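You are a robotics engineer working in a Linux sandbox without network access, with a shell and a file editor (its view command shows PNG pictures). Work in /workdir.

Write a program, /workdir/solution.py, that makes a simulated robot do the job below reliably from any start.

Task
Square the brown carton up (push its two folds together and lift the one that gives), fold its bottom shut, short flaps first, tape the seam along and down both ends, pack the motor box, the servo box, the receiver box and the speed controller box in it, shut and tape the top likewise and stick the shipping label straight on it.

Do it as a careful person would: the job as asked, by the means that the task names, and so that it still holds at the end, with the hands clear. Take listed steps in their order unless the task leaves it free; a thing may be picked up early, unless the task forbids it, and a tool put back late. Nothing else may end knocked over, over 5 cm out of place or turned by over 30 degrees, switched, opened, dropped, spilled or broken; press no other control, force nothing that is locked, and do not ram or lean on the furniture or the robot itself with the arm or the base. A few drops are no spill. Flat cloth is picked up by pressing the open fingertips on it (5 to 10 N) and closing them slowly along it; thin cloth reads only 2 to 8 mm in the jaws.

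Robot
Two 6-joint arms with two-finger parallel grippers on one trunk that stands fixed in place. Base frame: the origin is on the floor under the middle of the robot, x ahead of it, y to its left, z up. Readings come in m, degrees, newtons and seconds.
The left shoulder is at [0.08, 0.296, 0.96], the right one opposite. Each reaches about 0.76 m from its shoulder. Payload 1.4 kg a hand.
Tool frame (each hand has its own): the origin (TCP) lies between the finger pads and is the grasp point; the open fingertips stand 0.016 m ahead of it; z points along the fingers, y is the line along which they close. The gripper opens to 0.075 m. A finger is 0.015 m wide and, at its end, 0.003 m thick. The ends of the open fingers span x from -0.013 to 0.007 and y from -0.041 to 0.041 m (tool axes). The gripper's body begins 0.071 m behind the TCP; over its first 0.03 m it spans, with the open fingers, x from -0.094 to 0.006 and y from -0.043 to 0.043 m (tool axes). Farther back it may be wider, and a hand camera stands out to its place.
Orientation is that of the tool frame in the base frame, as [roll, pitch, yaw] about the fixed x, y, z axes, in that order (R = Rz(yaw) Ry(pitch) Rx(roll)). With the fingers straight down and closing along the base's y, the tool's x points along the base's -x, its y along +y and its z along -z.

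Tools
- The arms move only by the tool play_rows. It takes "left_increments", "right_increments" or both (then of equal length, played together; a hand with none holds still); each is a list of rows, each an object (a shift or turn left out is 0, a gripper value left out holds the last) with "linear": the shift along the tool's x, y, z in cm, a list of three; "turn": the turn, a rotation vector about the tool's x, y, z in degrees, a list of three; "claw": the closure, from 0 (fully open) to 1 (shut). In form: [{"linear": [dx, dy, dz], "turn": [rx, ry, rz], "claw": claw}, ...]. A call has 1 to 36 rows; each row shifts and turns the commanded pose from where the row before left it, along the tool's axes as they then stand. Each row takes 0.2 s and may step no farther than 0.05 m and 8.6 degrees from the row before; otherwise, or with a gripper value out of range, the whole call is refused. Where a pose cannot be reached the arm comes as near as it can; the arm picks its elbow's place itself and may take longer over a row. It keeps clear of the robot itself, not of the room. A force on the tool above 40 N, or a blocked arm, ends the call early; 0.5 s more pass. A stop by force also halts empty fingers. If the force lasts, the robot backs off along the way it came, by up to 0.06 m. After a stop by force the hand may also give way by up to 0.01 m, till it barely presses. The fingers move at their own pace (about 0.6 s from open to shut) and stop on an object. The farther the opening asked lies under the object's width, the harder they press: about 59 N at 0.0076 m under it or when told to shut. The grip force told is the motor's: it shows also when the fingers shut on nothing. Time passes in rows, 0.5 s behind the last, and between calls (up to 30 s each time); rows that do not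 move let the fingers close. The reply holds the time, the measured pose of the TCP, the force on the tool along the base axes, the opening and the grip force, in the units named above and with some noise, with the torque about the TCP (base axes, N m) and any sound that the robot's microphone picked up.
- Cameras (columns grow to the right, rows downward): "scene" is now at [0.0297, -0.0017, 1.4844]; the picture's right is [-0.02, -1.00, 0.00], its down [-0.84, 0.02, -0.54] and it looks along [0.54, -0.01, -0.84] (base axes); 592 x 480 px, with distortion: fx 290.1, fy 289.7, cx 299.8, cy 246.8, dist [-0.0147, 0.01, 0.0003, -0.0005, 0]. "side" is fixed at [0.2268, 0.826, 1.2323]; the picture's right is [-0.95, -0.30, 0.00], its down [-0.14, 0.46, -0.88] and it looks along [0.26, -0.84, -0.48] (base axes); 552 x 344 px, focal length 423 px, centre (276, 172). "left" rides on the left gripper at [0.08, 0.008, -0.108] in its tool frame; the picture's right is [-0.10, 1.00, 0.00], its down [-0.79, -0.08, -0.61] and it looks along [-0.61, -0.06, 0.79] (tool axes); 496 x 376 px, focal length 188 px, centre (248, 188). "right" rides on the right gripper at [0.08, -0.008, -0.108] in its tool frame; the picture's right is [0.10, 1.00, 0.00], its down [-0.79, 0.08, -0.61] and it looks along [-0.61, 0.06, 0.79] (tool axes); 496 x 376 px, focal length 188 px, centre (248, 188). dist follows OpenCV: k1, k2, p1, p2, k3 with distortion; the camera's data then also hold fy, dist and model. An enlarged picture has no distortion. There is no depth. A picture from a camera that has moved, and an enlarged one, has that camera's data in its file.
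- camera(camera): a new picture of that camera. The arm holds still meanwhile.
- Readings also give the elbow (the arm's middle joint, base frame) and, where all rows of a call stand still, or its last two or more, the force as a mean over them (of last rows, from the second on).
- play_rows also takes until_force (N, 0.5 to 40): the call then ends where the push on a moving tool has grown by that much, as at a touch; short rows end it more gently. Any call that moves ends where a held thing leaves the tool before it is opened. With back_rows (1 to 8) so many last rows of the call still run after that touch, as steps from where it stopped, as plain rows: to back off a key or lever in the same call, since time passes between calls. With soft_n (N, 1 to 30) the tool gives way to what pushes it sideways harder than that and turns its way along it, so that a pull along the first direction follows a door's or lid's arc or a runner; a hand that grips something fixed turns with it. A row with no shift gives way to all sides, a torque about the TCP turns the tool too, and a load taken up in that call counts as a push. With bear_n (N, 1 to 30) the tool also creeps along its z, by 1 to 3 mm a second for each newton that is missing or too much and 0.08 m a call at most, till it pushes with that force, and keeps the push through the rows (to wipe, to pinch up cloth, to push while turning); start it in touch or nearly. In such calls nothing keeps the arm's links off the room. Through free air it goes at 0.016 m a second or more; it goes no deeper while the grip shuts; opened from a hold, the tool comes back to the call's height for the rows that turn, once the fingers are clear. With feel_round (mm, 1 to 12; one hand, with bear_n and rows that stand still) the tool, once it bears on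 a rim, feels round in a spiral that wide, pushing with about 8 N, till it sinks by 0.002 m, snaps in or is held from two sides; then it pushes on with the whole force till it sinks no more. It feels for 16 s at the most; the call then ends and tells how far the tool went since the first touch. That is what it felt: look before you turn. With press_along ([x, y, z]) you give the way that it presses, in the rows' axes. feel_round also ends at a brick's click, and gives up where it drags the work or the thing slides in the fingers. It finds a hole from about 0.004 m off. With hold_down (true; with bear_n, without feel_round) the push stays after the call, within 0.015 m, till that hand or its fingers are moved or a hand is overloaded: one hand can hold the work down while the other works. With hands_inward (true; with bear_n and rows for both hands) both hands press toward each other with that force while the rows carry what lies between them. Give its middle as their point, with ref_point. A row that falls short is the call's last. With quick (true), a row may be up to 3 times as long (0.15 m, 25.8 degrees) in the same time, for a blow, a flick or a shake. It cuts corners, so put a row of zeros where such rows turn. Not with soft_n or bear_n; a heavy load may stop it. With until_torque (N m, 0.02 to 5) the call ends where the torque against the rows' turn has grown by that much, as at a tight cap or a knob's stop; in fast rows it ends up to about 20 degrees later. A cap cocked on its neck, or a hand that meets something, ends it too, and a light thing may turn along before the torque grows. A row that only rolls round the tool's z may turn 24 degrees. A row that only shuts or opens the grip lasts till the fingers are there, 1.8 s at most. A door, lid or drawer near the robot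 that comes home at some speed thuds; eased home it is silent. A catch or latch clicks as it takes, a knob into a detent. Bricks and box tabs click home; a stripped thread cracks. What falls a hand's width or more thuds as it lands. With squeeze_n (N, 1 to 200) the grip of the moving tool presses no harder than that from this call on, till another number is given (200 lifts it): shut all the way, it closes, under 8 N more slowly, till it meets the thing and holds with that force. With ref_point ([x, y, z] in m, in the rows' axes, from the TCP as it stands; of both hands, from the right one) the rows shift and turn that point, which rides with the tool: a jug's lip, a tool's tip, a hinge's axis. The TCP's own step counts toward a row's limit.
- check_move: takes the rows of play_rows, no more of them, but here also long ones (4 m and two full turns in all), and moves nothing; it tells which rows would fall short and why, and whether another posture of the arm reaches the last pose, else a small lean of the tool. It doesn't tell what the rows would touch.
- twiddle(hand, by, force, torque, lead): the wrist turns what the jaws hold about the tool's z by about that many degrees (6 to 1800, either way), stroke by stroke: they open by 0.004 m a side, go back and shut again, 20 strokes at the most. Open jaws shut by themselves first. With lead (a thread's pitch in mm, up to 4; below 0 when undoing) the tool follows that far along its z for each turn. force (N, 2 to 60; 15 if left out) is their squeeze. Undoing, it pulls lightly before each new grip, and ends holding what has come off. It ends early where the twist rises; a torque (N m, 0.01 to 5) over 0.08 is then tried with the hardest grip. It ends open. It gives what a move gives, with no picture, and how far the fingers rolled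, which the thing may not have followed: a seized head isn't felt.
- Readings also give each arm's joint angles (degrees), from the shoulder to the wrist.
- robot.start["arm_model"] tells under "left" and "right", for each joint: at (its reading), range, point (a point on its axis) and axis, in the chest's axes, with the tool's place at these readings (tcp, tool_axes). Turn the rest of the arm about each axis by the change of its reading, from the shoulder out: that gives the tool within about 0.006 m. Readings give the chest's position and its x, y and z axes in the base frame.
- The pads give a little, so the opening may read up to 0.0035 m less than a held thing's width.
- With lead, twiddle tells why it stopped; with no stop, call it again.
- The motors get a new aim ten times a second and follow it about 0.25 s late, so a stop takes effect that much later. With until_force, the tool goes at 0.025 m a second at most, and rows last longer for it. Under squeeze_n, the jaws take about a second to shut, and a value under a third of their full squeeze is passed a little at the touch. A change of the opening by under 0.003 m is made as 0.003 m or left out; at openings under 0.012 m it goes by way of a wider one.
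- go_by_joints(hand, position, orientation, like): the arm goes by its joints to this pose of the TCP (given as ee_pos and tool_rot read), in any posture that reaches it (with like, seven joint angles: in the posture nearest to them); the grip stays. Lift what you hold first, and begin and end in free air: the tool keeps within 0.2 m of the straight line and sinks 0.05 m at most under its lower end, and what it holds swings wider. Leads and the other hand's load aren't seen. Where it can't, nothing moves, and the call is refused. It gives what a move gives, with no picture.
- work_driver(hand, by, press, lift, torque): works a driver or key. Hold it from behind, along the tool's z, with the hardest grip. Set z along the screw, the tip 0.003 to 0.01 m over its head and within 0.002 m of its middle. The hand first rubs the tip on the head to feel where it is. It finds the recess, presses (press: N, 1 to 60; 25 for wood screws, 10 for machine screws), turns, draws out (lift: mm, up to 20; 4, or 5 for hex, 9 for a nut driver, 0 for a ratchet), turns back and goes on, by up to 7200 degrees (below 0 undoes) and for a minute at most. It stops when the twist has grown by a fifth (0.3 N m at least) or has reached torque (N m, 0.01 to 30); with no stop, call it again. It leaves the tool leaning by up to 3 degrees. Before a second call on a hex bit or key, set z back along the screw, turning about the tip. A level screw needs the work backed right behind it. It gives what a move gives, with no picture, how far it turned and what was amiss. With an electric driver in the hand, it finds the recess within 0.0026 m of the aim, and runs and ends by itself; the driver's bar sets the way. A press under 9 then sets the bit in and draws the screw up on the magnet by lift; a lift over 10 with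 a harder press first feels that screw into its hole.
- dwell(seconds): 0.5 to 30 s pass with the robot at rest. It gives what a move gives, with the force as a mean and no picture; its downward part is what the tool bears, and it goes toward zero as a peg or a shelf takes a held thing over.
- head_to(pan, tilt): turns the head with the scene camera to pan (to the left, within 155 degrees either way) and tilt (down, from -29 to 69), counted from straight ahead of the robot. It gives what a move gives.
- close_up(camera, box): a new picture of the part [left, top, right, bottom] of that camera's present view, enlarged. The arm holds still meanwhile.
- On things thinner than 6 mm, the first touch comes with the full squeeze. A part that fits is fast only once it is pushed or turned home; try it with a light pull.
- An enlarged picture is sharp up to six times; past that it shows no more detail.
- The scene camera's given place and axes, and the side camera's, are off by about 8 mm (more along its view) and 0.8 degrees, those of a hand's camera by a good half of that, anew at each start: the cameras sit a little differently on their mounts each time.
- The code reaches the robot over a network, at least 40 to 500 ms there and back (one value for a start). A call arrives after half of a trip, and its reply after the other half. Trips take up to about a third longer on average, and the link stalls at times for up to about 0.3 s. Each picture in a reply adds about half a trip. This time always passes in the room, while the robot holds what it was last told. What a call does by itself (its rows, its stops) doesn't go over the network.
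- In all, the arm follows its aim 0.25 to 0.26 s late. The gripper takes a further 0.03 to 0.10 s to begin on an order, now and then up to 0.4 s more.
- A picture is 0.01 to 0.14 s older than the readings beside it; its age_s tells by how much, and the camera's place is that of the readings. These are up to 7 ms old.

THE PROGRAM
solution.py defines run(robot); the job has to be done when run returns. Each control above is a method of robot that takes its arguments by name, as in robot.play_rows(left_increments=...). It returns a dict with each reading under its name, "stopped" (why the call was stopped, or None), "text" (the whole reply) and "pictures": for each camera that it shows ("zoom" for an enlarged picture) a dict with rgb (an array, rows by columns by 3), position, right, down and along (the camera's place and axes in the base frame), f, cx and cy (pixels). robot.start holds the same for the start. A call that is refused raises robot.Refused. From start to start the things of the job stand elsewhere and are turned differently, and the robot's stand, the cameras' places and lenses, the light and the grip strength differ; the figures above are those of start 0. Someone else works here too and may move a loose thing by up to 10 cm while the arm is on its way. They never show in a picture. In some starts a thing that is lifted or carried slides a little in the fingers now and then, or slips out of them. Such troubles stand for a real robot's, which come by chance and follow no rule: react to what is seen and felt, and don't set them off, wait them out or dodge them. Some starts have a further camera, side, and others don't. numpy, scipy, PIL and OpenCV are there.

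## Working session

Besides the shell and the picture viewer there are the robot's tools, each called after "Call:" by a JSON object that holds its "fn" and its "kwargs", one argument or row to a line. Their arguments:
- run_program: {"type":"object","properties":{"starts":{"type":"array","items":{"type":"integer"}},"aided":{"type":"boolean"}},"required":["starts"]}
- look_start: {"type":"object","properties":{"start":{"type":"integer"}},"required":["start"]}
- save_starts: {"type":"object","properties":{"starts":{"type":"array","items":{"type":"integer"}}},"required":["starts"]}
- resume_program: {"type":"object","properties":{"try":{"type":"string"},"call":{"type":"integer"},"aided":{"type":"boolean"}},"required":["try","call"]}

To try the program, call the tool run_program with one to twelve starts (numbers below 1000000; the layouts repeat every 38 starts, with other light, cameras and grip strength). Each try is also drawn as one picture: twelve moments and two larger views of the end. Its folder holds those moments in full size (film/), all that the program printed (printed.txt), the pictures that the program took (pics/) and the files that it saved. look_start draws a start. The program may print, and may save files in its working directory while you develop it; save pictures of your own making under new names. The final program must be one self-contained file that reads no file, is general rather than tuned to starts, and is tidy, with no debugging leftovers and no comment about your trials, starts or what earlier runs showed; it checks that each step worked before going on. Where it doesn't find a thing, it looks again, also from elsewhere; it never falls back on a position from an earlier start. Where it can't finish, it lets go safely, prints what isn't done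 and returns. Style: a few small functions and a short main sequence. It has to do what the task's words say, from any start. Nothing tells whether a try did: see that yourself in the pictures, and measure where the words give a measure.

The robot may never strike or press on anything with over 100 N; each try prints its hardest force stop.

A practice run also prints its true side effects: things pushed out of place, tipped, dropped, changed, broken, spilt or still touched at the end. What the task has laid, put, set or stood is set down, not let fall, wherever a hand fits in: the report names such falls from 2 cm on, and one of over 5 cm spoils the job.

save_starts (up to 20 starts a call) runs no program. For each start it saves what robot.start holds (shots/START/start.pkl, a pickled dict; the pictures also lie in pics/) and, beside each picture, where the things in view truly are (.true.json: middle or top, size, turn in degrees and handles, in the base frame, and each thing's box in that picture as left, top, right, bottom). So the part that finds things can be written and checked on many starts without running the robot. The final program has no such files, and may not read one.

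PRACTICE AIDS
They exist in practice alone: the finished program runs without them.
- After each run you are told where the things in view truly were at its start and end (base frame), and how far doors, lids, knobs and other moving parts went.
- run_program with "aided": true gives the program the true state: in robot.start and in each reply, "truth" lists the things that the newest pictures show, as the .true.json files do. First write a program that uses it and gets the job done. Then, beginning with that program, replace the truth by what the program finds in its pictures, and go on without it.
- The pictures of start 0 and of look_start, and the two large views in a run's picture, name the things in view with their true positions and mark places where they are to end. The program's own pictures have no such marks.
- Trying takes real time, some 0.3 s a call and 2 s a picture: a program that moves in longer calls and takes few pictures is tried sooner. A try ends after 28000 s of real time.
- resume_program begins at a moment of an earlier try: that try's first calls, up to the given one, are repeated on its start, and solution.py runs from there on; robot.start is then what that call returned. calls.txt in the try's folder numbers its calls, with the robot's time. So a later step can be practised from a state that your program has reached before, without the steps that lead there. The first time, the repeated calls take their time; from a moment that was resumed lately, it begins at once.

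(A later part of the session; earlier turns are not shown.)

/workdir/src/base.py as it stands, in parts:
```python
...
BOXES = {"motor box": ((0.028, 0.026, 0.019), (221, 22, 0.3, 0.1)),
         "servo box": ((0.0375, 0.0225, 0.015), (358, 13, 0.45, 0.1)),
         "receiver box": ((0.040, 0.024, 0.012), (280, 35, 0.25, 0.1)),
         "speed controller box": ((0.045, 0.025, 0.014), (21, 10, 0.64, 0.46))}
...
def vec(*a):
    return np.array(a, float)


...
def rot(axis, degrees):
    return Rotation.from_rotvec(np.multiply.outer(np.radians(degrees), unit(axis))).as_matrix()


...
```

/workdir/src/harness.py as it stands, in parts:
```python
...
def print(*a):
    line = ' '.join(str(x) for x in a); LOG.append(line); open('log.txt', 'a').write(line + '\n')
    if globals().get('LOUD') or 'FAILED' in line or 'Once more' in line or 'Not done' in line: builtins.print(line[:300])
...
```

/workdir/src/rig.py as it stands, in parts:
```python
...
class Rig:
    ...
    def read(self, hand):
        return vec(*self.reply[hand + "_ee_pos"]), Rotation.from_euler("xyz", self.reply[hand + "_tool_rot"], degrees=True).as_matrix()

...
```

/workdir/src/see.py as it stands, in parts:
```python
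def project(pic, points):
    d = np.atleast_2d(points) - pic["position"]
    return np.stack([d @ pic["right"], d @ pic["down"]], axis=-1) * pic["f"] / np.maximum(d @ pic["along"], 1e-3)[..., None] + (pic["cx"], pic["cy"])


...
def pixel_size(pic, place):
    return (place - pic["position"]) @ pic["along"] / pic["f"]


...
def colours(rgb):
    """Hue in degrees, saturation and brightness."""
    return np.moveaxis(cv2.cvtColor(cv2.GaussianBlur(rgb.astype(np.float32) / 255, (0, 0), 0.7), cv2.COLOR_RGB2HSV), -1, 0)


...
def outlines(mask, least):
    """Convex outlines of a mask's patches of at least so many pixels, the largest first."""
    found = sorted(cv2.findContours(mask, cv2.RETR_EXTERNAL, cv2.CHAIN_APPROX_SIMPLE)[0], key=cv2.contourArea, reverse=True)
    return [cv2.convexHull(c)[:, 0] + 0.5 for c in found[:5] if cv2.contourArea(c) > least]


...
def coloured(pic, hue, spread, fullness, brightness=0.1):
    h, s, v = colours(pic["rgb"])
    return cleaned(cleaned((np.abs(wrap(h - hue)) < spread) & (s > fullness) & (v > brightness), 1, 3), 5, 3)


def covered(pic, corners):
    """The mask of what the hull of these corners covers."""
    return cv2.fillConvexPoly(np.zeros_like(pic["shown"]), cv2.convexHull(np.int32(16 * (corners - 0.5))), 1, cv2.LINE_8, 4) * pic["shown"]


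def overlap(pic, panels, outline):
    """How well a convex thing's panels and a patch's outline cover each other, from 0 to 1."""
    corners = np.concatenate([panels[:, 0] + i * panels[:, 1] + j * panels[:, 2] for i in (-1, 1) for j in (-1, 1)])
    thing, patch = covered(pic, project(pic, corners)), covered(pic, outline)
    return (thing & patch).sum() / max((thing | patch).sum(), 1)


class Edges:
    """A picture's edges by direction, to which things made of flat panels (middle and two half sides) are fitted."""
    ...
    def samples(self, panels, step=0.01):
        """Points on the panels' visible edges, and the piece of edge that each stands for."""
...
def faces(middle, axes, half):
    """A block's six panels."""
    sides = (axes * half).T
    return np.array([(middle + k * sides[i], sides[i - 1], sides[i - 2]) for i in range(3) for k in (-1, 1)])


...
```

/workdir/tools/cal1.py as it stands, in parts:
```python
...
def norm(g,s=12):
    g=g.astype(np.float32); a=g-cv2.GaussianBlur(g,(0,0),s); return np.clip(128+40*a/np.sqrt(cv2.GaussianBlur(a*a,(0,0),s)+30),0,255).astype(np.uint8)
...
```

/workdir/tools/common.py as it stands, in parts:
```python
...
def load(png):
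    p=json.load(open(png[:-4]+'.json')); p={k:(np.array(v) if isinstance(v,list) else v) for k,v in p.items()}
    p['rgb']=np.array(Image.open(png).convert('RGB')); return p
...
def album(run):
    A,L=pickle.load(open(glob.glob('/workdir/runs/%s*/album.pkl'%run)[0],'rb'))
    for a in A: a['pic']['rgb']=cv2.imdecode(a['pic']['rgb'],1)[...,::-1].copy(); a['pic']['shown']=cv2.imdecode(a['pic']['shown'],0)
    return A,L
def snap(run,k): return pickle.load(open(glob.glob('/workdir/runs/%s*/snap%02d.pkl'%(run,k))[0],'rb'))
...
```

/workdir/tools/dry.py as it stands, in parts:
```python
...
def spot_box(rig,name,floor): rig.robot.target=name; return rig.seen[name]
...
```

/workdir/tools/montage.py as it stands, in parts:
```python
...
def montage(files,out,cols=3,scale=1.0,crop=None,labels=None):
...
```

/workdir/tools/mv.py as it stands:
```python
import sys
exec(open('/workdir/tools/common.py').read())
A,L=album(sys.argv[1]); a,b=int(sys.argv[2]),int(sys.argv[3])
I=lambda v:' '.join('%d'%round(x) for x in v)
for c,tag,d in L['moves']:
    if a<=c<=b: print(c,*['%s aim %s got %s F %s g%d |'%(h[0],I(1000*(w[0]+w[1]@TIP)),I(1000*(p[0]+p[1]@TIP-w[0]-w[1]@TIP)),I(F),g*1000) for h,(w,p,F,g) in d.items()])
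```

```bash
cd /workdir; cat src/tape.py src/label.py
```

```text
# the grip for taping, with the hand's camera toward the roll
TAPING = rot(Y, -10) @ rot(Z, 180)


def gun_grip(gun, grip=TAPING):
    """The hand's pose on the gun's handle, in a grip given as its turn against the gun."""
    roller, axes = gun
    return roller + axes @ vec(-0.21, 0.033, -0.004), axes @ grip @ DOWN


def in_hand(points, grip=TAPING):
    """Points of the gun in the axes of the hand that holds it."""
    p, R = gun_grip((np.zeros(3), LEVEL), grip)
    return (points - p) @ R


def gun_ease(rig, guns, grip):
    return rig.ease("left", [up(gun_grip(gun, grip), height) for gun in guns for height in (0.01, 0.1)], 0.06, ["tape gun", "right", "table"])


def moving_grip(rig, *guns):
    """The grip with the most room at all these places of the gun."""
    return max([rot(Y, -lean) for lean in range(0, 51, 5)] + [TAPING], key=lambda grip: min(gun_ease(rig, guns, grip), 0.03))


def gun_balls(grip=TAPING):
    return np.column_stack([in_hand(GUN_BALLS[:, :3], grip), GUN_BALLS[:, 3]])


def take_gun(rig, grip):
    park(rig, ["left"])
    gun = find(rig, "tape gun")
    rig.travel("left", up(gun_grip(gun, grip), 0.07), opening=0.06)
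    gun = spot_handle(rig.picture("left"), gun)
    if gun is None:
        raise Trouble("the tape gun has been moved")
    pose = gun_grip(gun, grip)
    pick_up(rig, "left", "tape gun", pose, gun_balls(grip), 0.021)
    rig.home = rig.home or gun
    rig.weight["left"] = 4.0, in_hand(vec(-0.125, 0.04, 0), grip)
    must(rig, {"left": [up(pose, 0.1)]}, step=0.02)


def put_gun(rig, gun, grip):
    set_down(rig, "left", gun_grip(gun, grip))
    note(rig, "tape gun", gun)


def gun_rests(rig, home):
    """Places for the gun at which the hand can take it either way round, the handiest first."""
    front, _, left = rig.edges
    others = rig.things["feeder"] + rig.things["card"] + [(vec(*rig.station, TABLE), LEVEL, vec(0.3, 0.2, 0.1))]
    others += [block for name in BOXES for block in rig.things.get(name, ())]
    for spot, turn in itertools.product(table_spots(rig, vec(0.36, 0.42), 0.05), (0, -10, 10)):
        axes = rot(Z, heading(spot - vec(0.06, 0.3, 0)) + 85 + turn)
        gun = spot + 0.029 * Z - axes @ vec(-0.21, 0.033, 0), axes
        hub = gun[0] + axes @ HUB_PLACE
        if hub[0] > front + 0.065 and hub[1] < left - 0.09 and clearance(np.column_stack([gun[0] + GUN_BALLS[:, :3] @ axes.T, GUN_BALLS[:, 3]]), others) > 0.015:
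            if gun_ease(rig, [gun], TAPING) > 0.02 and gun_ease(rig, [gun, home], moving_grip(rig, gun, home)) > 0.004:
                yield gun


def move_gun(rig, goal, slack):
    def there():
        park(rig)
        roller, axes = find(rig, "tape gun")
        return np.linalg.norm(roller - goal[0] + (axes - goal[1]) @ HUB_PLACE) < slack and np.linalg.norm(turn_of(axes.T @ goal[1])) < 10

    def act():
        grip = moving_grip(rig, rig.seen["tape gun"], goal)
        take_gun(rig, grip)
        put_gun(rig, goal, grip)
    persist(rig, there, act, "the tape gun does not come to its place")


def ready_gun(rig):
    """Lays the gun across, so that the hand can take it in the turned grip."""
    park(rig)
    rig.rest = next(gun_rests(rig, find(rig, "tape gun")), None)
    if rig.rest is None:
        raise Trouble("there is no room to turn the tape gun")
    move_gun(rig, rig.rest, 0.03)


def return_gun(rig):
    move_gun(rig, rig.home, 0.03)


def holding(rig, height, down=0.0, back=0.0, dip=0.0):
    """The right hand's aim with its open fingers on both long flaps, near the far end. dip: how far the left finger is turned down."""
    top, s, n = stance(rig, HINGE[rig.roll] + 0.007)
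    lean = rot(Z, -122) @ s
    R = frame(-Z * cosd(70) - lean * sind(70), x=lean) @ rot(Z, -dip)
    return loaded("right", at(top + 0.058 * s - 0.008 * n + height * Z, R), -down * Z - back * s)


def hold_flaps(rig):
    """Presses the long flaps shut, the left one first, lest a fingertip get under it."""
    rig.travel("right", holding(rig, 0.085, dip=12), opening=OPEN)
    expect_flaps(rig, 0, 90)
    must(rig, {"right": [holding(rig, 0.06, dip=12), holding(rig, 0.03, 4, dip=12), holding(rig, 0.012, 7, dip=10), holding(rig, 0.003, 10), holding(rig, 0, 15, 2)]}, step=0.02)
    follow_carton(rig, 0.03)


def roller_at(rig, along, height, tilt, ahead=0.0, down=0.0):
    """The left hand's aim for the gun's roller at a place by the seam, pushing ahead and down."""
    top, s, n = stance(rig, HINGE[rig.roll] + 0.002)
    nose = -Z * cosd(tilt) - s * sind(tilt)
    gun = top + along * s + height * Z, np.column_stack([nose, np.cross(nose, n), -n])
    return loaded("left", gun_grip(gun), ahead * s - down * Z, in_hand(np.zeros(3)))


def taping_room(rig, place, yaw):
    """The least room that the carton, the arms and the gun would have while taping at a place."""
    trial, fixed, rooms = copy.copy(rig), FIXED + rig.things["feeder"] + rig.things["card"], []
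    for trial.roll in HINGE:
        trial.carton = np.r_[place, yaw, 90, np.zeros(8)]
        points = (-0.15, -0.02, -8), (-0.14, -0.04, -8), (-0.118, 0.022, -8), (0.135, -0.008, 55), (0.118, -0.06, 55), (0.16, -0.06, 35)
        left = np.array([joints_for("left", *roller_at(trial, *point)) for point in points])
        right = np.array([joints_for("right", *pose) for pose in (holding(trial, 0), holding(trial, 0.085), long_tip(trial, "right", 0, 0.07, 0.038))])
        balls, (middle, s, n) = arm_balls("left", left, 0.02, gun_balls()), stance(trial, TABLE + 0.05)
        rooms += [clearance(balls, fixed).min(), clearance(balls[:3], [], arm_balls("right", right, OPEN)[0]).min() - 0.015, 2 * leeway(left), 2 * leeway(right),
                  clearance(np.r_[middle, 0.12][None], fixed)]
    return min(rooms)


def choose_station(rig):
    """Settles where the carton stands while it is shut and taped, and the heading of its seam."""
    near = rolling_place(rig)[0]
    trials = [(vec(x, y), yaw) for x in np.arange(near, max(near, 0.44) + 0.011, 0.01) for y in np.arange(0, 0.11, 0.02) for yaw in range(24, 46, 3)]
    rig.station, rig.seam = max(trials, key=lambda trial: taping_room(rig, *trial))


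def roller_place(rig):
    """Where the roller is: along the seam, across it and over it."""
    (p, R), (top, s, n) = rig.pose("left"), stance(rig, HINGE[rig.roll] + 0.002)
    return (p + R @ in_hand(np.zeros(3)) - top) @ np.column_stack([s, n, Z])


def roll_tape(rig, shift, *legs):
    """Leads the roller along legs of way points, shifted along and across the seam, and steers it back onto the seam after each."""
    _, s, n = stance(rig)
    for leg in legs:
        rig.move({"left": [(p + shift[0] * s + shift[1] * n, R) for p, R in [roller_at(rig, *point) for point in leg]]}, step=0.009, turn=5)
        shift[1] -= np.clip(0.7 * roller_place(rig)[1], -0.008, 0.008)


def clamp(rig, back, height, ahead=0.0, down=0.0):
    """The right hand's aim with one finger on the taped seam and the other behind the near end wall."""
    top, s, n = stance(rig, HINGE[rig.roll] + 0.002)
    R = frame(s * sind(30) - Z * cosd(30), x=n)
    point = TIP + 0.039 * np.sign(R[:, 1] @ s) * Y
    return loaded("right", at(top - (0.0464 + back) * s + height * Z, R, point), ahead * s - down * Z, point)


def start_strip(rig, shift):
    """Rolls the tape up the near end and onto the held flaps, and takes the holding hand away. Tells whether it has taken."""
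    p, R = roller_at(rig, -0.15, -0.02, -8)
    rig.travel("left", (p - 0.05 * stance(rig)[2], R))
    must(rig, {"left": [(p, R)]}, step=0.015)
    rig.heard = ""
    roll_tape(rig, shift, [(-0.14, -0.04, -8)], [(-0.116, -0.04, -8, 5)])
    shift[0] = np.clip(roller_place(rig)[0] + 0.12, -0.01, 0.025)
    roll_tape(rig, shift, [(-0.12, -0.04, -8, 4.5), (-0.12, -0.002, -8, 4.5), (-0.12, 0.012, -8, 4), (-0.114, 0.024, -8, 2), (-0.092, 0.024, -6)])
    for height in (0.034, 0.044):
        if roller_place(rig)[0] < shift[0] - 0.106:
            roll_tape(rig, shift, [(-0.088, height, -6)])
    roll_tape(rig, shift, [(-0.088, 0.012, -6, 0, 2)])
    if roller_place(rig)[0] < shift[0] - 0.104:
        return False
    roll_tape(rig, shift, [(-0.085, 0.012, -6, 0, 8)], [(-0.063, 0.012, -2, 0, 8)])
    p, R = rig.pose("right")
    must(rig, {"right": [(p + 0.035 * Z, R), (p + 0.06 * Z + 0.12 * stance(rig)[2], R)]})
    return "rip" in rig.heard and "snap" not in rig.heard


def finish_strip(rig, shift):
    """Rolls the tape along the seam and down the far end, where the blade cuts it as the gun is tilted."""
    roll_tape(rig, shift, [(-0.005, 0.012, 8, 0, 8)], [(0.055, 0.012, 25, 0, 8)])
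    follow_carton(rig, 0.03)
    rig.travel("right", clamp(rig, 0.02, 0.03))
    rig.move({"right": [clamp(rig, 0.01, 0.005), clamp(rig, 0, 0, 0, 10)]}, step=0.01)
    roll_tape(rig, shift, [(0.075, 0.012, 40, 0, 5), (0.085, 0.012, 52, 0, 2)])
    level = roller_place(rig)[2]
    for along in np.arange(0.112, 0.16, 0.006):
        roll_tape(rig, shift, [(along, level - 0.024, 55)])
        if roller_place(rig)[2] < level - 0.014:
            break
    shift[0] = roller_place(rig)[0] - 0.12
    rig.move({"right": [clamp(rig, 0, 0, 4, 10)]})
    roll_tape(rig, shift, [(0.12, -0.022, 55), (0.12, -0.03, 55, -3)], [(0.12, -0.061, 55, -5)])
    for tilt in (45, 35, 28, 21):
        if "snap" not in rig.heard:
            roll_tape(rig, shift, [(0.12, -0.061, tilt, -5)])
    roll_tape(rig, shift, [(0.125, -0.06, 38), (0.145, -0.055, 38)])
    rig.move({"right": [clamp(rig, 0, 0, 0, 5), clamp(rig, 0.01, 0.03), clamp(rig, 0.03, 0.06)]})


def run_tape(rig):
    fold_long_flaps(rig)
    take_gun(rig, TAPING)
    if follow_carton(rig, 0.11) > 0.012:
        raise Trouble("the carton has been moved")
    hold_flaps(rig)
    shift = np.zeros(2)
    if start_strip(rig, shift):
        finish_strip(rig, shift)
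    else:
        rig.move({"left": [up(rig.pose("left"), 0.03), roller_at(rig, -0.15, 0.04, -8)]}, step=0.02)
        rig.move({"right": [up(rig.pose("right"), 0.07)]})
        expect_flaps(rig, 0, 55)
    park(rig, ["right"])
    put_gun(rig, rig.rest, TAPING)


def bare_spots(rig, pic, line):
    """At how many places of a line the colour is no fuller than that of the card on either side."""
    def fullness(side):
        u, v = np.clip(project(pic, np.array(line) + side * stance(rig)[2]).astype(int), 0, np.array(pic["shown"].shape[::-1]) - 1).T
        return colours(pic["rgb"])[1][v, u]
    return (np.minimum(fullness(-0.005), fullness(0.005)) < np.minimum(fullness(-0.055), fullness(0.055)) + 0.12).sum()


def far_end_picture(rig):
    """The end that the head cannot see, through the left hand's open fingers."""
    top, s, _ = stance(rig, HINGE[rig.roll])

    def view(turn, tilt):
        way = rig.carton[2] + turn
        return top + 0.11 * s + 0.085 * rot(Z, way) @ X + 0.065 * Z, leaning(180, tilt, way + 180)
    turn, tilt = max(itertools.product(range(30, 61, 5), range(0, 41, 10)), key=lambda v: min(rig.ease("left", [view(*v)], OPEN), 0.025) - (v[0] + v[1]) / 1e4)
    rig.travel("left", view(turn, tilt), opening=OPEN)
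    return rig.picture("left", top + 0.11 * s, 0.1)


def taped(rig):
    """Whether the tape shows along the seam and down both ends."""
    find_carton(rig)
    top, s, _ = stance(rig, HINGE[rig.roll] + 0.002)
    near, far = ([top + end * s - depth * Z for depth in (0.012, 0.018, 0.024)] for end in (-0.109, 0.109))
    seam = [top + along * s for along in np.linspace(-0.095, 0.095, 12)]
    return bare_spots(rig, rig.picture("scene", top, 0.2), seam + near) <= 1 and bare_spots(rig, far_end_picture(rig), far) <= 1


def tape_seam(rig):
    persist(rig, lambda: taped(rig), lambda: run_tape(rig), "the tape does not hold", 3)


def turn_upright(rig):
    roll_to(rig, 180, rolling_place(rig) + (0.03, 0))
    roll_to(rig, 270, packing_place(rig))
    move_carton(rig, packing_place(rig), 90)


def packing_place(rig):
    return vec(max(0.38, rig.edges[0] + 0.065), 0.0)


def slot_grip(name):
    """The lean and the offset with which a box is held for its place in the carton."""
    _, where, along = SLOTS[name]
    return 6 + 150 * (where + along), along, 0


def slot_way(rig, name, shift=0.0):
    """The right hand's poses from over the carton down to a box's place in it."""
    floor, s, n = stance(rig, TABLE + 0.0075)
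    (lane, where, _), (lean, along, _), half = SLOTS[name], slot_grip(name), rig.seen[name][2]
    poses = []
    for height, out, extra in ((0.19, 1, 18 - lean), (0.12, 1, (18 - lean) / 4), (0.075, 1, 0), (0.048, 0.15, 0), (0.004, 0, 0)):
        axes = rot(Z, rig.carton[2]) @ rot(X, -9 if lane > 0 else 7 * (1 - out)) @ rot(Y, -extra)
        middle = floor + (half[2] + height) * Z + (lane + out * (0.008 - 0.75 * lane)) * n + (where + shift - out * (where + along - 0.015) * (out == 1 or where > 0)) * s
        poses.append(box_grip((middle, axes, half), lean, along))
    return poses


def in_carton(rig, name):
    """Whether the right hand's camera sees a box of this colour in the carton."""
    floor, s, n = stance(rig, TABLE + 0.02)
    rig.travel("right", slot_way(rig, name)[0])
    pic = rig.picture("right", floor, 0.16)
    inside = covered(pic, project(pic, floor + CUBE * (0.103, 0.073, 0.015) @ np.array([s, n, Z])))
    return (coloured(pic, *BOXES[name][1]) & inside).sum() * pixel_size(pic, floor) ** 2 > 0.0006


def pack_box(rig, name):
    def grip(block):
        return best_grip(rig, "right", name, block, [slot_grip(name)])
    flap_angles(rig, 2, -90, 30)
    for _ in range(2):
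        if not grip(find(rig, name)):
            shift_box(rig, name, [("right", vec(0.36, -0.34), grip)])
            park(rig)
    if not grip(rig.seen[name]):
        raise Trouble("the %s cannot be taken" % name)
    take_box(rig, "right", name, *grip(rig.seen[name]))
    rig.travel("right", slot_way(rig, name)[0])
    slide = check_hold(rig, "right", name, *slot_grip(name)[:2])
    way = slot_way(rig, name, -slide)
    must(rig, {"right": way[1:-1]}, step=0.015)
    for shift in (0, -0.008, 0.008):
        over, place = slot_way(rig, name, shift - slide)[-2:]
        rig.move({"right": [over]})
        rig.move({"right": [place]}, step=0.01, until_force=14)
        if rig.pose("right")[0][2] < place[0][2] + 0.008:
            break
    release(rig, "right", 0.011)
    rig.move({"right": way[-2::-1]}, step=0.025)


def pack(rig):
    for name in SLOTS:
        persist(rig, lambda: in_carton(rig, name), lambda: pack_box(rig, name), "the %s does not get into the carton" % name)


def label_grip(label, swing, bend, back=0.0, height=0.0):
    """The left hand's pose with one fingertip over and one under the label's near end, which it bends up."""
    middle, axes = label
    return at(middle + axes @ vec(-0.044 - back, 0, height), axes @ rot(Y, bend) @ rot(Z, swing) @ frame(X, y=Z))


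def label_place(rig):
    top, s, n = stance(rig, HINGE[270] + 0.002)
    return top - 0.012 * s - 0.026 * n, rot(Z, rig.carton[2])


def least_bend(rig, label, swing):
    """The least bend of the label with which the hand has room at the feeder."""
    for bend in range(10, 46, 5):
        if rig.ease("left", [label_grip(label, swing, bend, *step) for step in ((-0.005, 0), (0.03, 0), (0.02, 0.09))], 0.024, ["right", "feeder"]) > 0.008:
            return bend
    return 50


def take_label(rig):
    """Pinches the label's end where it stands out over the feeder and peels it off. Tells the fingers' swing."""
    park(rig)
    label = find(rig, "label")
    swing = min(range(-15, -41, -5), key=lambda swing: least_bend(rig, label, swing) + abs(swing + 25) / 2)
    rig.travel("left", label_grip(label, swing, least_bend(rig, label, swing), 0.02, 0.09), opening=0.024)
    near = spot_label(rig.picture("left", label[0], 0.12))
    if near is None or np.linalg.norm(near[0] - label[0]) > 0.03:
        raise Trouble("the label has been moved")
    grip = functools.partial(label_grip, note(rig, "label", near), swing, least_bend(rig, near, swing))
    must(rig, {"left": [grip(0.025, 0.03), grip(0.025)]}, step=0.02)
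    rig.settle({"left": grip(0.025)})
    must(rig, {"left": [(rig.aim("left")[0] + 0.025 * near[1][:, 0], rig.aim("left")[1])]}, step=0.01)
    rig.grip("left", 0)
    must(rig, {"left": [grip(0, 0.01), grip(0.01, 0.03), grip(0.02, 0.09)]}, step=0.008)
    rig.load["left"] = np.array([(*(TIP + rot(Y, swing) @ vec(side, -0.15 * far, far)), 0.02) for side in (-0.025, 0.025) for far in (0.03, 0.06, 0.09)])
    return swing


def rubbing(rig, along, across, height=0.0, force=0.0):
    """The right hand's aim with its shut fingertips at a place on the label."""
    (middle, axes), lean = label_place(rig), rot(Z, rig.carton[2] - 118) @ X
    return loaded("right", at(middle + axes @ vec(along, across, 0.003 + height), frame(-Z * cosd(42) - lean * sind(42), x=lean)), -force * Z)


def steadying(rig, height, force=0.0):
    """The left hand's aim with its shut fingertips on the carton, beyond the label."""
    top, s, n = stance(rig, HINGE[270] + 0.005)
    return loaded("left", at(top + 0.088 * s - 0.045 * n + height * Z, leaning(rig.carton[2] + 90, 40, rig.carton[2] - 90)), -force * Z)


def stick_label(rig):
    """Lays the label down, far end first, presses that end on, lets go of the other and rubs it all down."""
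    swing = take_label(rig)

    def grip(back, height):
        return label_grip(label_place(rig), swing, 33, back, height)
    for _ in range(3):
        rig.travel("left", grip(-0.025, 0.09))
        if follow_carton(rig, 0.11) < 0.012:
            break
    rig.settle({"left": grip(-0.025, 0.09)})
    must(rig, {"left": [grip(-0.025, 0.065), grip(-0.015, 0.045), grip(-0.006, 0.025), grip(0, 0.007)]}, step=0.008)
    rig.load["left"] = ()
    rig.travel("right", rubbing(rig, 0.035, 0, 0.04), opening=0)
    must(rig, {"right": [rubbing(rig, 0.035, 0, 0.005), rubbing(rig, 0.035, 0, 0, 6)]}, step=0.01)
    rig.grip("left", 0.012)
    must(rig, {"left": [grip(0.026, 0.01), grip(0.03, 0.07)]}, step=0.008)
    rig.travel("left", steadying(rig, 0.04), opening=0)
    must(rig, {"left": [steadying(rig, 0.005), steadying(rig, 0, 14)]}, step=0.01)
    strokes = (-0.046, 0), (-0.046, 0.024), (0.046, 0.024), (0.046, -0.024), (-0.046, -0.024)
    must(rig, {"right": [rubbing(rig, *spot, 0, 6) for spot in strokes] + [rubbing(rig, *strokes[-1], 0.05)]}, step=0.012)
    must(rig, {"left": [steadying(rig, 0.05)]}, step=0.012)


def labelled(rig):
    find_carton(rig)
    top = stance(rig, HINGE[270] + 0.002)[0]
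    label = spot_label(rig.picture("scene", top, 0.16), top[2])
    return label is not None and np.linalg.norm(label[0] - top) < 0.07


def label_carton(rig):
    move_carton(rig, rig.station, rig.seam, 0.025, 8)
    persist(rig, lambda: labelled(rig), lambda: stick_label(rig), "the label is not on the carton", 3)
```

```bash
cd /workdir; cat tools/common.py; for s in 0 5 9 2 8; do echo == $s; grep -E "slide|Once|FAILED" runs/100_start$s/log.txt | head -12 | cut -c1-160; done
```

```text
import sys,pickle,json,glob
sys.path.insert(0,'/workdir/tools')
exec(open('/workdir/src/base.py').read()); exec(open('/workdir/src/see.py').read())
from PIL import Image,ImageDraw
from montage import montage
from truth import truth
np.set_printoptions(precision=4,suppress=True,linewidth=200)
def load(png):
    p=json.load(open(png[:-4]+'.json')); p={k:(np.array(v) if isinstance(v,list) else v) for k,v in p.items()}
    p['rgb']=np.array(Image.open(png).convert('RGB')); return p
def start(i): return pickle.load(open(f'/workdir/shots/{i}/start.pkl','rb'))
def ortho(pic,z=0.72,x0=0.1,x1=0.95,y0=-0.65,y1=0.8,res=0.003):
    xs=np.arange(x1,x0,-res); ys=np.arange(y1,y0,-res)
    G=np.stack(np.meshgrid(xs,ys,[z],indexing='ij'),-1).reshape(-1,3)
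    uv=project(pic,G).reshape(len(xs),len(ys),2).astype(np.float32)-0.5
    return cv2.remap(pic['rgb'],uv[...,0],uv[...,1],cv2.INTER_CUBIC)
exec(open('/workdir/src/body.py').read())
def Rrpy(a): return Rotation.from_euler('xyz',a,degrees=True).as_matrix()
def draw_balls(im,pic,Bs,col=(0,255,0)):
    uv=project(pic,Bs[:,:3]); z=(Bs[:,:3]-pic['position'])@pic['along']
    for (u,v),r,zz in zip(uv,Bs[:,3],z):
        if zz>0.03: cv2.circle(im,(int(u),int(v)),int(r*pic['f']/zz),col,1,cv2.LINE_AA)

exec(open('/workdir/src/rig.py').read())
exec(open('/workdir/src/carton.py').read())
def draw(E,panels,scale=1):
    im=cv2.resize(E.pic['rgb'],None,fx=scale,fy=scale); P,_=E.samples(panels,0.004)
    for u,v in project(E.pic,P)*scale: cv2.circle(im,(int(u),int(v)),1,(0,255,0),-1)
    return Image.fromarray(im)
exec(open('/workdir/src/look.py').read())
def album(run):
    A,L=pickle.load(open(glob.glob('/workdir/runs/%s*/album.pkl'%run)[0],'rb'))
    for a in A: a['pic']['rgb']=cv2.imdecode(a['pic']['rgb'],1)[...,::-1].copy(); a['pic']['shown']=cv2.imdecode(a['pic']['shown'],0)
    return A,L
def snap(run,k): return pickle.load(open(glob.glob('/workdir/runs/%s*/snap%02d.pkl'%(run,k))[0],'rb'))
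np.set_printoptions(legacy='1.25')
== 0
   #162 slide servo box None -3 2 0
Once more, since the servo box lies badly in the fingers.
FAILED in spread_long_flaps call 424 File "solution.py", line 1911, in run | File "solution.py", line 1392, in spread_long_flaps | File "solution.py", line 944,
== 5
   #162 slide servo box None -2 2 2
Once more, since the servo box lies badly in the fingers.
   #186 slide servo box None -4 1 -2
Once more, since the servo box lies badly in the fingers.
   #210 slide servo box None -3 1 -1
Once more, since the servo box lies badly in the fingers.
   #234 slide servo box None 0 1 0
Once more, since the servo box lies badly in the fingers.
   #258 slide servo box None -2 2 -1
Once more, since the servo box lies badly in the fingers.
   #282 slide servo box None -3 1 -2
Once more, since the servo box lies badly in the fingers.
== 9
   #166 slide servo box None 0 1 -1
Once more, since the servo box lies badly in the fingers.
   #190 slide servo box None 0 2 0
Once more, since the servo box lies badly in the fingers.
   #214 slide servo box None 1 1 0
Once more, since the servo box lies badly in the fingers.
   #238 slide servo box None 0 1 1
Once more, since the servo box lies badly in the fingers.
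   #262 slide servo box None 1 2 -2
Once more, since the servo box lies badly in the fingers.
   #332 slide speed controller box -0.014 3 -3 -5
Once more, since the speed controller box lies badly in the fingers.
== 2
   #160 slide servo box None 1 0 0
Once more, since the servo box lies badly in the fingers.
   #184 slide servo box None 0 1 -1
Once more, since the servo box lies badly in the fingers.
   #208 slide servo box None 2 0 0
Once more, since the servo box lies badly in the fingers.
   #232 slide servo box None 3 0 1
Once more, since the servo box lies badly in the fingers.
   #256 slide servo box None 1 0 -1
Once more, since the servo box lies badly in the fingers.
   #280 slide servo box None 0 0 -1
Once more, since the servo box lies badly in the fingers.
== 8
   #162 slide servo box None 6 2 -2
Once more, since the servo box lies badly in the fingers.
   #188 slide servo box None 3 2 0
Once more, since the servo box lies badly in the fingers.
   #214 slide servo box None 4 2 -2
Once more, since the servo box lies badly in the fingers.
   #240 slide servo box None 4 1 0
Once more, since the servo box lies badly in the fingers.
   #266 slide servo box None 3 2 -1
Once more, since the servo box lies badly in the fingers.
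   #292 slide servo box None 3 1 0
Once more, since the servo box lies badly in the fingers.
```

```bash
cd /workdir; cat > /tmp/a.py <<'E'
exec(open('/workdir/tools/common.py').read())
ims=[]
for run,call,name in (('100_start0/',162,'servo box'),('100_start5/',162,'servo box'),('100_start9/',166,'servo box'),('100_start9/',332,'speed controller box')):
    A,L=album(run[:-1]+'/..//'+run[:-1]) if False else pickle.load(open('/workdir/runs/'+run+'album.pkl','rb'))
    a=[a for a in A if a['call']==call][0]
    a['pic']['rgb']=cv2.imdecode(a['pic']['rgb'],1)[...,::-1].copy(); a['pic']['shown']=cv2.imdecode(a['pic']['shown'],0)
    pic=a['pic']; im=pic['rgb'].copy()
    m=coloured(pic,*BOXES[name][1])
    im2=im.copy(); im2[m>0]=(0,255,0); im2[pic['shown']==0]//=2
    for o in outlines(m,200): cv2.polylines(im2,[np.int32(o)],True,(255,255,0),1)
    ims+= [Image.fromarray(im),Image.fromarray(im2)]
montage(ims,'/workdir/v/b.png',4,0.8)
E
python3 /tmp/a.py
```

```text
(no output)
```

View /workdir/v/b.png

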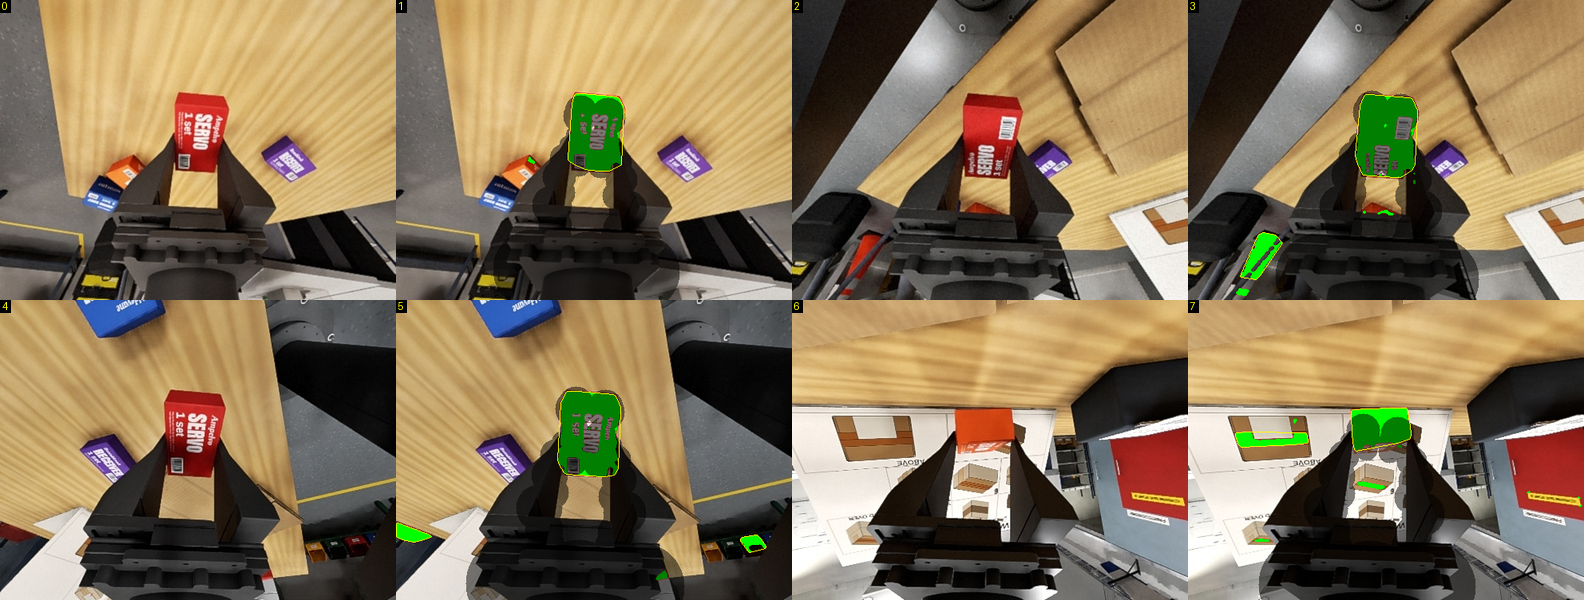

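```bash
cd /workdir; cat > /tmp/a.py <<'E'
exec(open('/workdir/tools/common.py').read())
for s in (0,1,2,3,4,5,6,7,8,9,10,32):
    A,L=pickle.load(open('/workdir/runs/100_start%d/album.pkl'%s,'rb'))
    mv={m[0]:m for m in L['moves']}
    out=[]
    for a in A:
        if a['camera']=='scene' or a['call']-1 not in mv or a['camera'] not in mv[a['call']-1][2]: continue
        aim,pose,F,gap=mv[a['call']-1][2][a['camera']]
        if not 0.03<gap<0.056: continue
        pic=a['pic']; pic['rgb']=cv2.imdecode(pic['rgb'],1)[...,::-1].copy(); pic['shown']=np.ones(pic['rgb'].shape[:2],np.uint8)
        for name in BOXES:
            t=a['truth'].get(name)
            if t and np.linalg.norm(t['centre']-pose[0])<0.05 and t['centre'][2]<0.83:
                axes=rot(Z,t['yaw']); half=vec(*BOXES[name][0])
                if abs(axes[:,1]@pose[1][:,1])<0.7: axes=axes@rot(Z,90)
                if axes[:,0]@pose[1][:,0]>0: axes=axes@rot(Z,180)
                fits=[(overlap(pic, faces(vec(*t['centre']) + by * axes[:, 0], axes, half), o), by) for o in outlines(coloured(pic, *BOXES[name][1]), 200) for by in np.arange(-0.06, 0.061, 0.002)]
                f=max(fits); out.append('%s lean%d %.2f %d'%(name[:3],np.degrees(np.arccos(-pose[1][2,2])),f[0],1000*f[1]))
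    print(s,' | '.join(out[:8]))
E
python3 /tmp/a.py; for s in 6 3; do echo == $s; grep -vE "^==|carton r" runs/100_start$s/log.txt | tail -22 | cut -c1-150; done
```

```text
0 mot lean0 0.83 -1 | ser lean0 0.85 0 | ser lean0 0.85 0
1 mot lean0 0.87 0 | ser lean19 0.88 -1 | ser lean19 0.89 -1 | ser lean19 0.87 0 | spe lean0 0.89 -1
2 mot lean0 0.87 -1 | ser lean0 0.84 0 | ser lean0 0.88 0 | ser lean0 0.86 0 | ser lean0 0.88 0 | ser lean0 0.85 0 | ser lean0 0.87 0 | ser lean0 0.88 0
3 mot lean0 0.83 2 | ser lean9 0.89 2 | ser lean10 0.88 2 | ser lean10 0.89 2 | ser lean10 0.89 2 | ser lean10 0.86 4 | ser lean10 0.89 2 | ser lean29 0.85 2
4 mot lean0 0.84 -3 | rec lean0 0.86 2 | spe lean0 0.93 2
5 mot lean0 0.89 0 | ser lean0 0.89 4 | ser lean0 0.89 4 | ser lean0 0.88 4 | ser lean0 0.87 4 | ser lean0 0.89 4 | ser lean0 0.88 4 | ser lean0 0.89 4
6 mot lean0 0.88 0 | rec lean0 0.88 0 | rec lean0 0.85 0 | rec lean0 0.85 0
7 rec lean0 0.95 0 | rec lean0 0.90 4 | rec lean0 0.89 4 | rec lean0 0.89 4 | rec lean0 0.90 4 | rec lean0 0.88 2 | rec lean0 0.90 2 | rec lean0 0.88 2
8 mot lean0 0.90 4 | ser lean0 0.86 -3 | ser lean0 0.88 -1 | ser lean0 0.86 -1 | ser lean0 0.87 -1 | ser lean0 0.85 -1 | ser lean0 0.88 -1 | ser lean0 0.86 -1
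9 mot lean0 0.91 2 | ser lean0 0.89 2 | ser lean0 0.88 2 | ser lean0 0.89 2 | ser lean0 0.87 2 | ser lean0 0.88 2 | ser lean0 0.87 2 | rec lean0 0.88 2
10 mot lean0 0.85 -1 | spe lean0 0.87 0
32 
== 6
   #144 note motor box [ 0.254 -0.377  0.739] [-102.  -45.  -58.] 51
   #167 note receiver box [ 0.479 -0.407  0.732] [-11. -82. -61.] -20
   #190 note receiver box [ 0.479 -0.407  0.732] [ -0.  -6. -58.] 1
   #198 note receiver box [ 0.4694 -0.3911  0.732 ] [-10.  10.   0.] 1
Once more, since the receiver box has been moved.
   #218 clear_table heard: crack
   #225 note receiver box [ 0.479 -0.407  0.732] [ -1.  -6. -60.] 1
   #233 note receiver box [ 0.4684 -0.3905  0.732 ] [-10.  10.   0.] 1
Once more, since the receiver box has been moved.
   #241 note receiver box [ 0.4678 -0.3903  0.732 ] [-10.  10.   0.] 1
   #245 note receiver box [ 0.4683 -0.3902  0.732 ] [-10.  10.   0.] 1
Once more, since the receiver box has been moved.
   #253 note receiver box [ 0.4678 -0.3903  0.732 ] [-10.  10.   0.] 1
   #257 note receiver box [ 0.4683 -0.3902  0.732 ] [-10.  10.   0.] 1
Once more, since the receiver box has been moved.
   #265 note receiver box [ 0.4678 -0.3903  0.732 ] [-10.  10.   0.] 1
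   #269 note receiver box [ 0.4683 -0.3902  0.732 ] [-10.  10.   0.] 1
Once more, since the receiver box has been moved.
   #277 note receiver box [ 0.4678 -0.3903  0.732 ] [-10.  10.   0.] 1
FAILED in clear_table call 278 File "solution.py", line 1911, in run | File "solution.py", line 1120, in clear_table | File "solution.py", line 944, i
== 3
   #451 roller (0.12, -0.061, 55, -5) at 125 1 -61 al 54 shift 1 1 gap 22
   #452 roller (0.12, -0.061, 45, -5) at 123 -3 -65 al 45 shift 1 3 gap 22
   #453 tape_seam heard: snap
   #453 roller (0.12, -0.061, 35, -5) at 127 3 -58 al 34 shift 1 1 gap 22
   #454 roller (0.145, -0.055, 38) at 151 0 -54 al 37 shift 1 1 gap 22
   #462 note tape gun [0.3406 0.488  0.749 ] [-150.  371. -311.] 64
   #466 bare 3 of 15
Once more, since the long flaps do not fold.
   #598 slide speed controller box -0.006 -7 -3 0
   #600 slide speed controller box -0.006 -3 3 -1
   #625 slide servo box None 2 4 -1
Once more, since the servo box lies badly in the fingers.
   #648 slide servo box None 5 2 1
Once more, since the servo box lies badly in the fingers.
   #672 slide servo box None 1 3 0
Once more, since the servo box lies badly in the fingers.
   #697 slide servo box 0.01 6 4 2
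Once more, since the receiver box has been moved.
Once more, since the receiver box has been moved.
Once more, since the receiver box has been moved.
Once more, since the receiver box has been moved.
FAILED in pack call 744 File "solution.py", line 1911, in run | File "solution.py", line 1738, in pack | File "solution.py", line 944, in persist | ra
```

```bash
cd /workdir; cat > /tmp/a.py <<'E'
exec(open('/workdir/tools/common.py').read())
def get(s):
    A,L=pickle.load(open('/workdir/runs/100_start%d/album.pkl'%s,'rb'))
    for a in A: a['pic']['rgb']=cv2.imdecode(a['pic']['rgb'],1)[...,::-1].copy(); a['pic']['shown']=cv2.imdecode(a['pic']['shown'],0)
    return A,L
ims=[]
A,L=get(6); print([(a['call'],a['camera'][0]) for a in A if 190<a['call']<240]); print(snap('100_start6',1)['rig']['edges'])
for a in A:
    if a['call'] in (198,) or 198<a['call']<222 and a['camera']!='scene' and a['pic']['rgb'].shape[1]!=496 or a['call']==233: ims.append(Image.fromarray(a['pic']['rgb'])); print(a['call'],a['camera'])
A,L=get(3); print([(a['call'],a['camera'][0]) for a in A if 700<a['call']<725])
for a in A:
    if 705<a['call']<722: ims.append(Image.fromarray(a['pic']['rgb'])); print(a['call'],a['camera'],a['truth'].get('receiver box',{}).get('centre'))
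ims=[i.resize((400,int(400*i.size[1]/i.size[0]))) for i in ims]
montage(ims[:12],'/workdir/v/b.png',4,1)
E
python3 /tmp/a.py; python3 tools/mv.py 100_start6 205 226 | cut -c1-130
```

```text
[(192, 's'), (193, 's'), (194, 's'), (195, 's'), (196, 's'), (197, 's'), (198, 's'), (199, 's'), (201, 'r'), (202, 'r'), (204, 's'), (205, 's'), (206, 's'), (207, 's'), (208, 's'), (209, 's'), (210, 's'), (211, 's'), (213, 'r'), (214, 'r'), (220, 'r'), (227, 's'), (228, 's'), (229, 's'), (230, 's'), (231, 's'), (232, 's'), (233, 's'), (234, 's'), (236, 'r'), (237, 'r'), (239, 's')]
(0.20400000000000007, -0.5319999999999998, 0.7400000000000013)
198 scene
233 scene
[(704, 'r'), (705, 'r'), (707, 'r'), (708, 'r'), (710, 's'), (711, 's'), (713, 'r'), (714, 'r'), (716, 'r'), (717, 'r'), (719, 's'), (720, 's'), (722, 'r'), (723, 'r')]
707 right [0.608, -0.124, 0.732]
708 right [0.608, -0.124, 0.732]
710 scene [0.608, -0.124, 0.732]
711 scene [0.608, -0.124, 0.732]
713 right [0.608, -0.124, 0.732]
714 right [0.608, -0.124, 0.732]
716 right [0.608, -0.124, 0.732]
717 right [0.608, -0.124, 0.732]
719 scene [0.608, -0.124, 0.732]
720 scene [0.608, -0.124, 0.732]
212 r aim 482 -404 799 got 1 0 1 F 8 -1 -1 g71 |
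215 r aim 478 -407 769 got 1 1 2 F -7 1 2 g71 |
216 r aim 477 -407 767 got 1 1 2 F 0 1 2 g71 |
217 r aim 477 -407 727 got 1 0 1 F -1 1 1 g71 |
218 r aim 477 -407 727 got 1 0 0 F 0 0 2 g42 |
219 r aim 478 -407 789 got 1 0 -2 F 0 -1 -3 g42 |
221 r aim 479 -407 759 got 4 -2 1 F -2 1 2 g42 |
222 r aim 475 -405 758 got 2 -2 -1 F 0 0 -2 g42 |
223 r aim 475 -405 728 got 2 -1 0 F -1 -1 2 g42 |
224 r aim 475 -405 728 got 2 -1 -1 F 7 -1 -2 g58 |
225 r aim 475 -405 798 got 2 0 -2 F 0 -1 -2 g58 |
226 r aim 82 -546 1004 got 1 -1 -1 F 0 -3 1 g58 |
```

View /workdir/v/b.png

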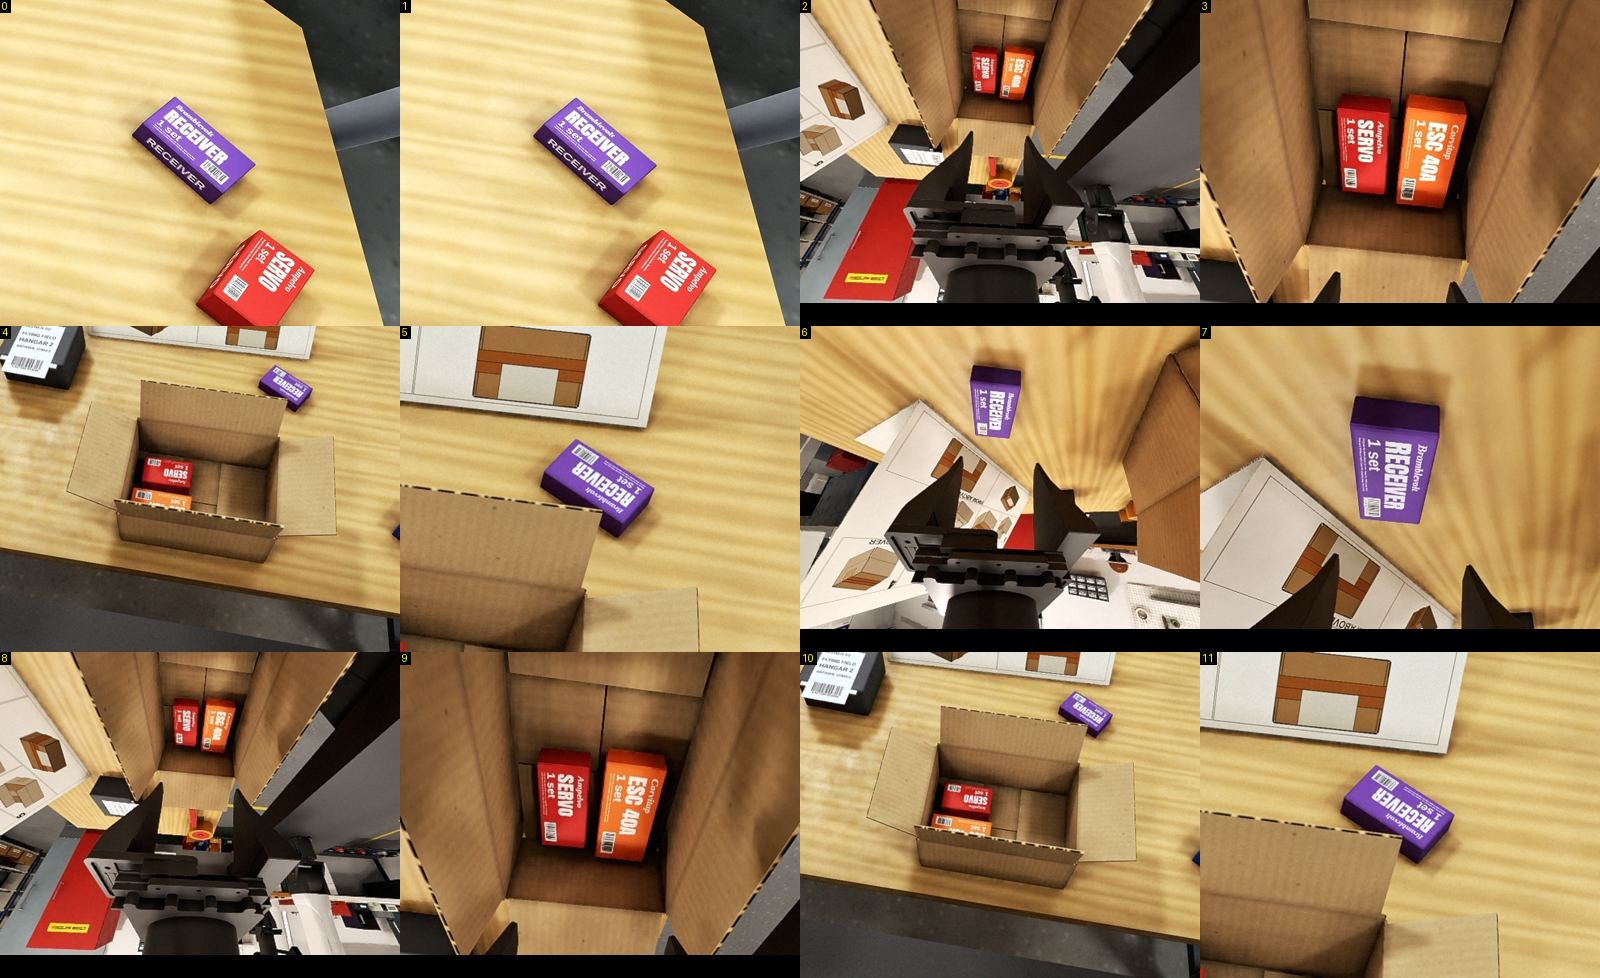

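```bash
cd /workdir; cat > /tmp/lib.py <<'E'
exec(open('/workdir/tools/common.py').read())
def get(run,s):
    A,L=pickle.load(open('/workdir/runs/%03d_start%d/album.pkl'%(run,s),'rb'))
    for a in A: a['pic']['rgb']=cv2.imdecode(a['pic']['rgb'],1)[...,::-1].copy(); a['pic']['shown']=cv2.imdecode(a['pic']['shown'],0)
    return A,L
def sheet(ims,cols=4,w=400):
    ims=[Image.fromarray(i) if isinstance(i,np.ndarray) else i for i in ims]
    montage([i.resize((w,int(w*i.size[1]/i.size[0]))) for i in ims],'/workdir/v/b.png',cols,1)
E
cat > /tmp/a.py <<'E'
exec(open('/tmp/lib.py').read())
for s in (0,1,2,3,4,5,6,7,8,9,10):
    A,L=pickle.load(open('/workdir/runs/100_start%d/album.pkl'%s,'rb'))
    g=[];prev={}
    for c,tag,d in L['moves']:
        for h,(aim,pose,F,gap) in d.items():
            if tag in('clear_table','pack') and prev.get(h,0)>gap+0.01 and gap>0.03 and gap<0.055: g.append(round(gap*1000,1))
            prev[h]=gap
    print(s,g[:12])
ims=[]
for s,call in ((6,198),(3,714)):
    A,L=get(100,s); a=[a for a in A if a['call']==call][0]; pic=a['pic']; name='receiver box'
    h,sa,v=colours(pic['rgb']); m=coloured(pic,*BOXES[name][1]); im=pic['rgb'].copy()
    o=outlines(m,60)[0]; patch=covered(pic,o)>0
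    print(((sa<0.35)&(v>0.45)&patch).sum()/patch.sum(), np.percentile(sa[patch],[1,2,5,10,50]), cv2.contourArea(np.float32(o))*pixel_size(pic,vec(*a['truth'][name]['centre']))**2)
    cv2.polylines(im,[np.int32(o)],True,(255,255,0),1)
    b=spot_box(pic,name); print(b and b[0], a['truth'][name]['centre'], b and b[2])
    if b:
        for u,vv in project(pic,Edges(pic,b[0]).samples(faces(*b),0.003)[0]): cv2.circle(im,(int(u),int(vv)),1,(0,255,0),-1)
    ims.append(im)
sheet(ims,2,600)
E
python3 /tmp/a.py; grep -n "218" runs/100_start6/calls.txt | head -3 | cut -c1-300; ls runs/100_start6
```

```text
0 [48.2, 42.7, 42.7]
1 [49.8, 43.1, 43.1, 43.1, 47.9]
2 [49.6, 43.2, 42.9, 42.9, 43.2, 42.9, 42.9, 43.2, 43.2]
3 [48.6, 44.4, 44.1, 44.1, 44.4, 41.6, 43.7, 41.3, 47.9, 41.6, 41.6, 41.3]
4 [49.8, 44.7, 48.1]
5 [49.9, 43.2, 42.9, 43.2, 43.2, 43.2, 42.9, 43.4, 42.9]
6 [49.7, 43.6, 42.8, 42.8]
7 [45.8, 45.8, 45.1, 45.1, 45.1, 45.1, 45.1, 45.1, 45.1]
8 [49.7, 42.6, 42.6, 42.6, 42.6, 42.6, 42.6, 42.9, 42.6]
9 [49.9, 42.8, 43.2, 43.0, 42.8, 42.8, 43.0, 44.8, 50.6]
10 [49.8, 47.9]
0.34445742661019424 [0.0033 0.0053 0.0126 0.0307 0.5021] 0.004407064486158676
[ 0.4773 -0.3988  0.732 ] [0.479, -0.401, 0.732] [0.04  0.024 0.012]
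0.3009981723604668 [0.0196 0.0268 0.0452 0.0747 0.503 ] 0.004080187959431021
[ 0.6043 -0.1278  0.732 ] [0.608, -0.124, 0.732] [0.04  0.024 0.012]
218:218 358.3 s play_rows
album.pkl
calls.txt
film
film.png
log.txt
pics
printed.txt
snap01.pkl
solution.py
```

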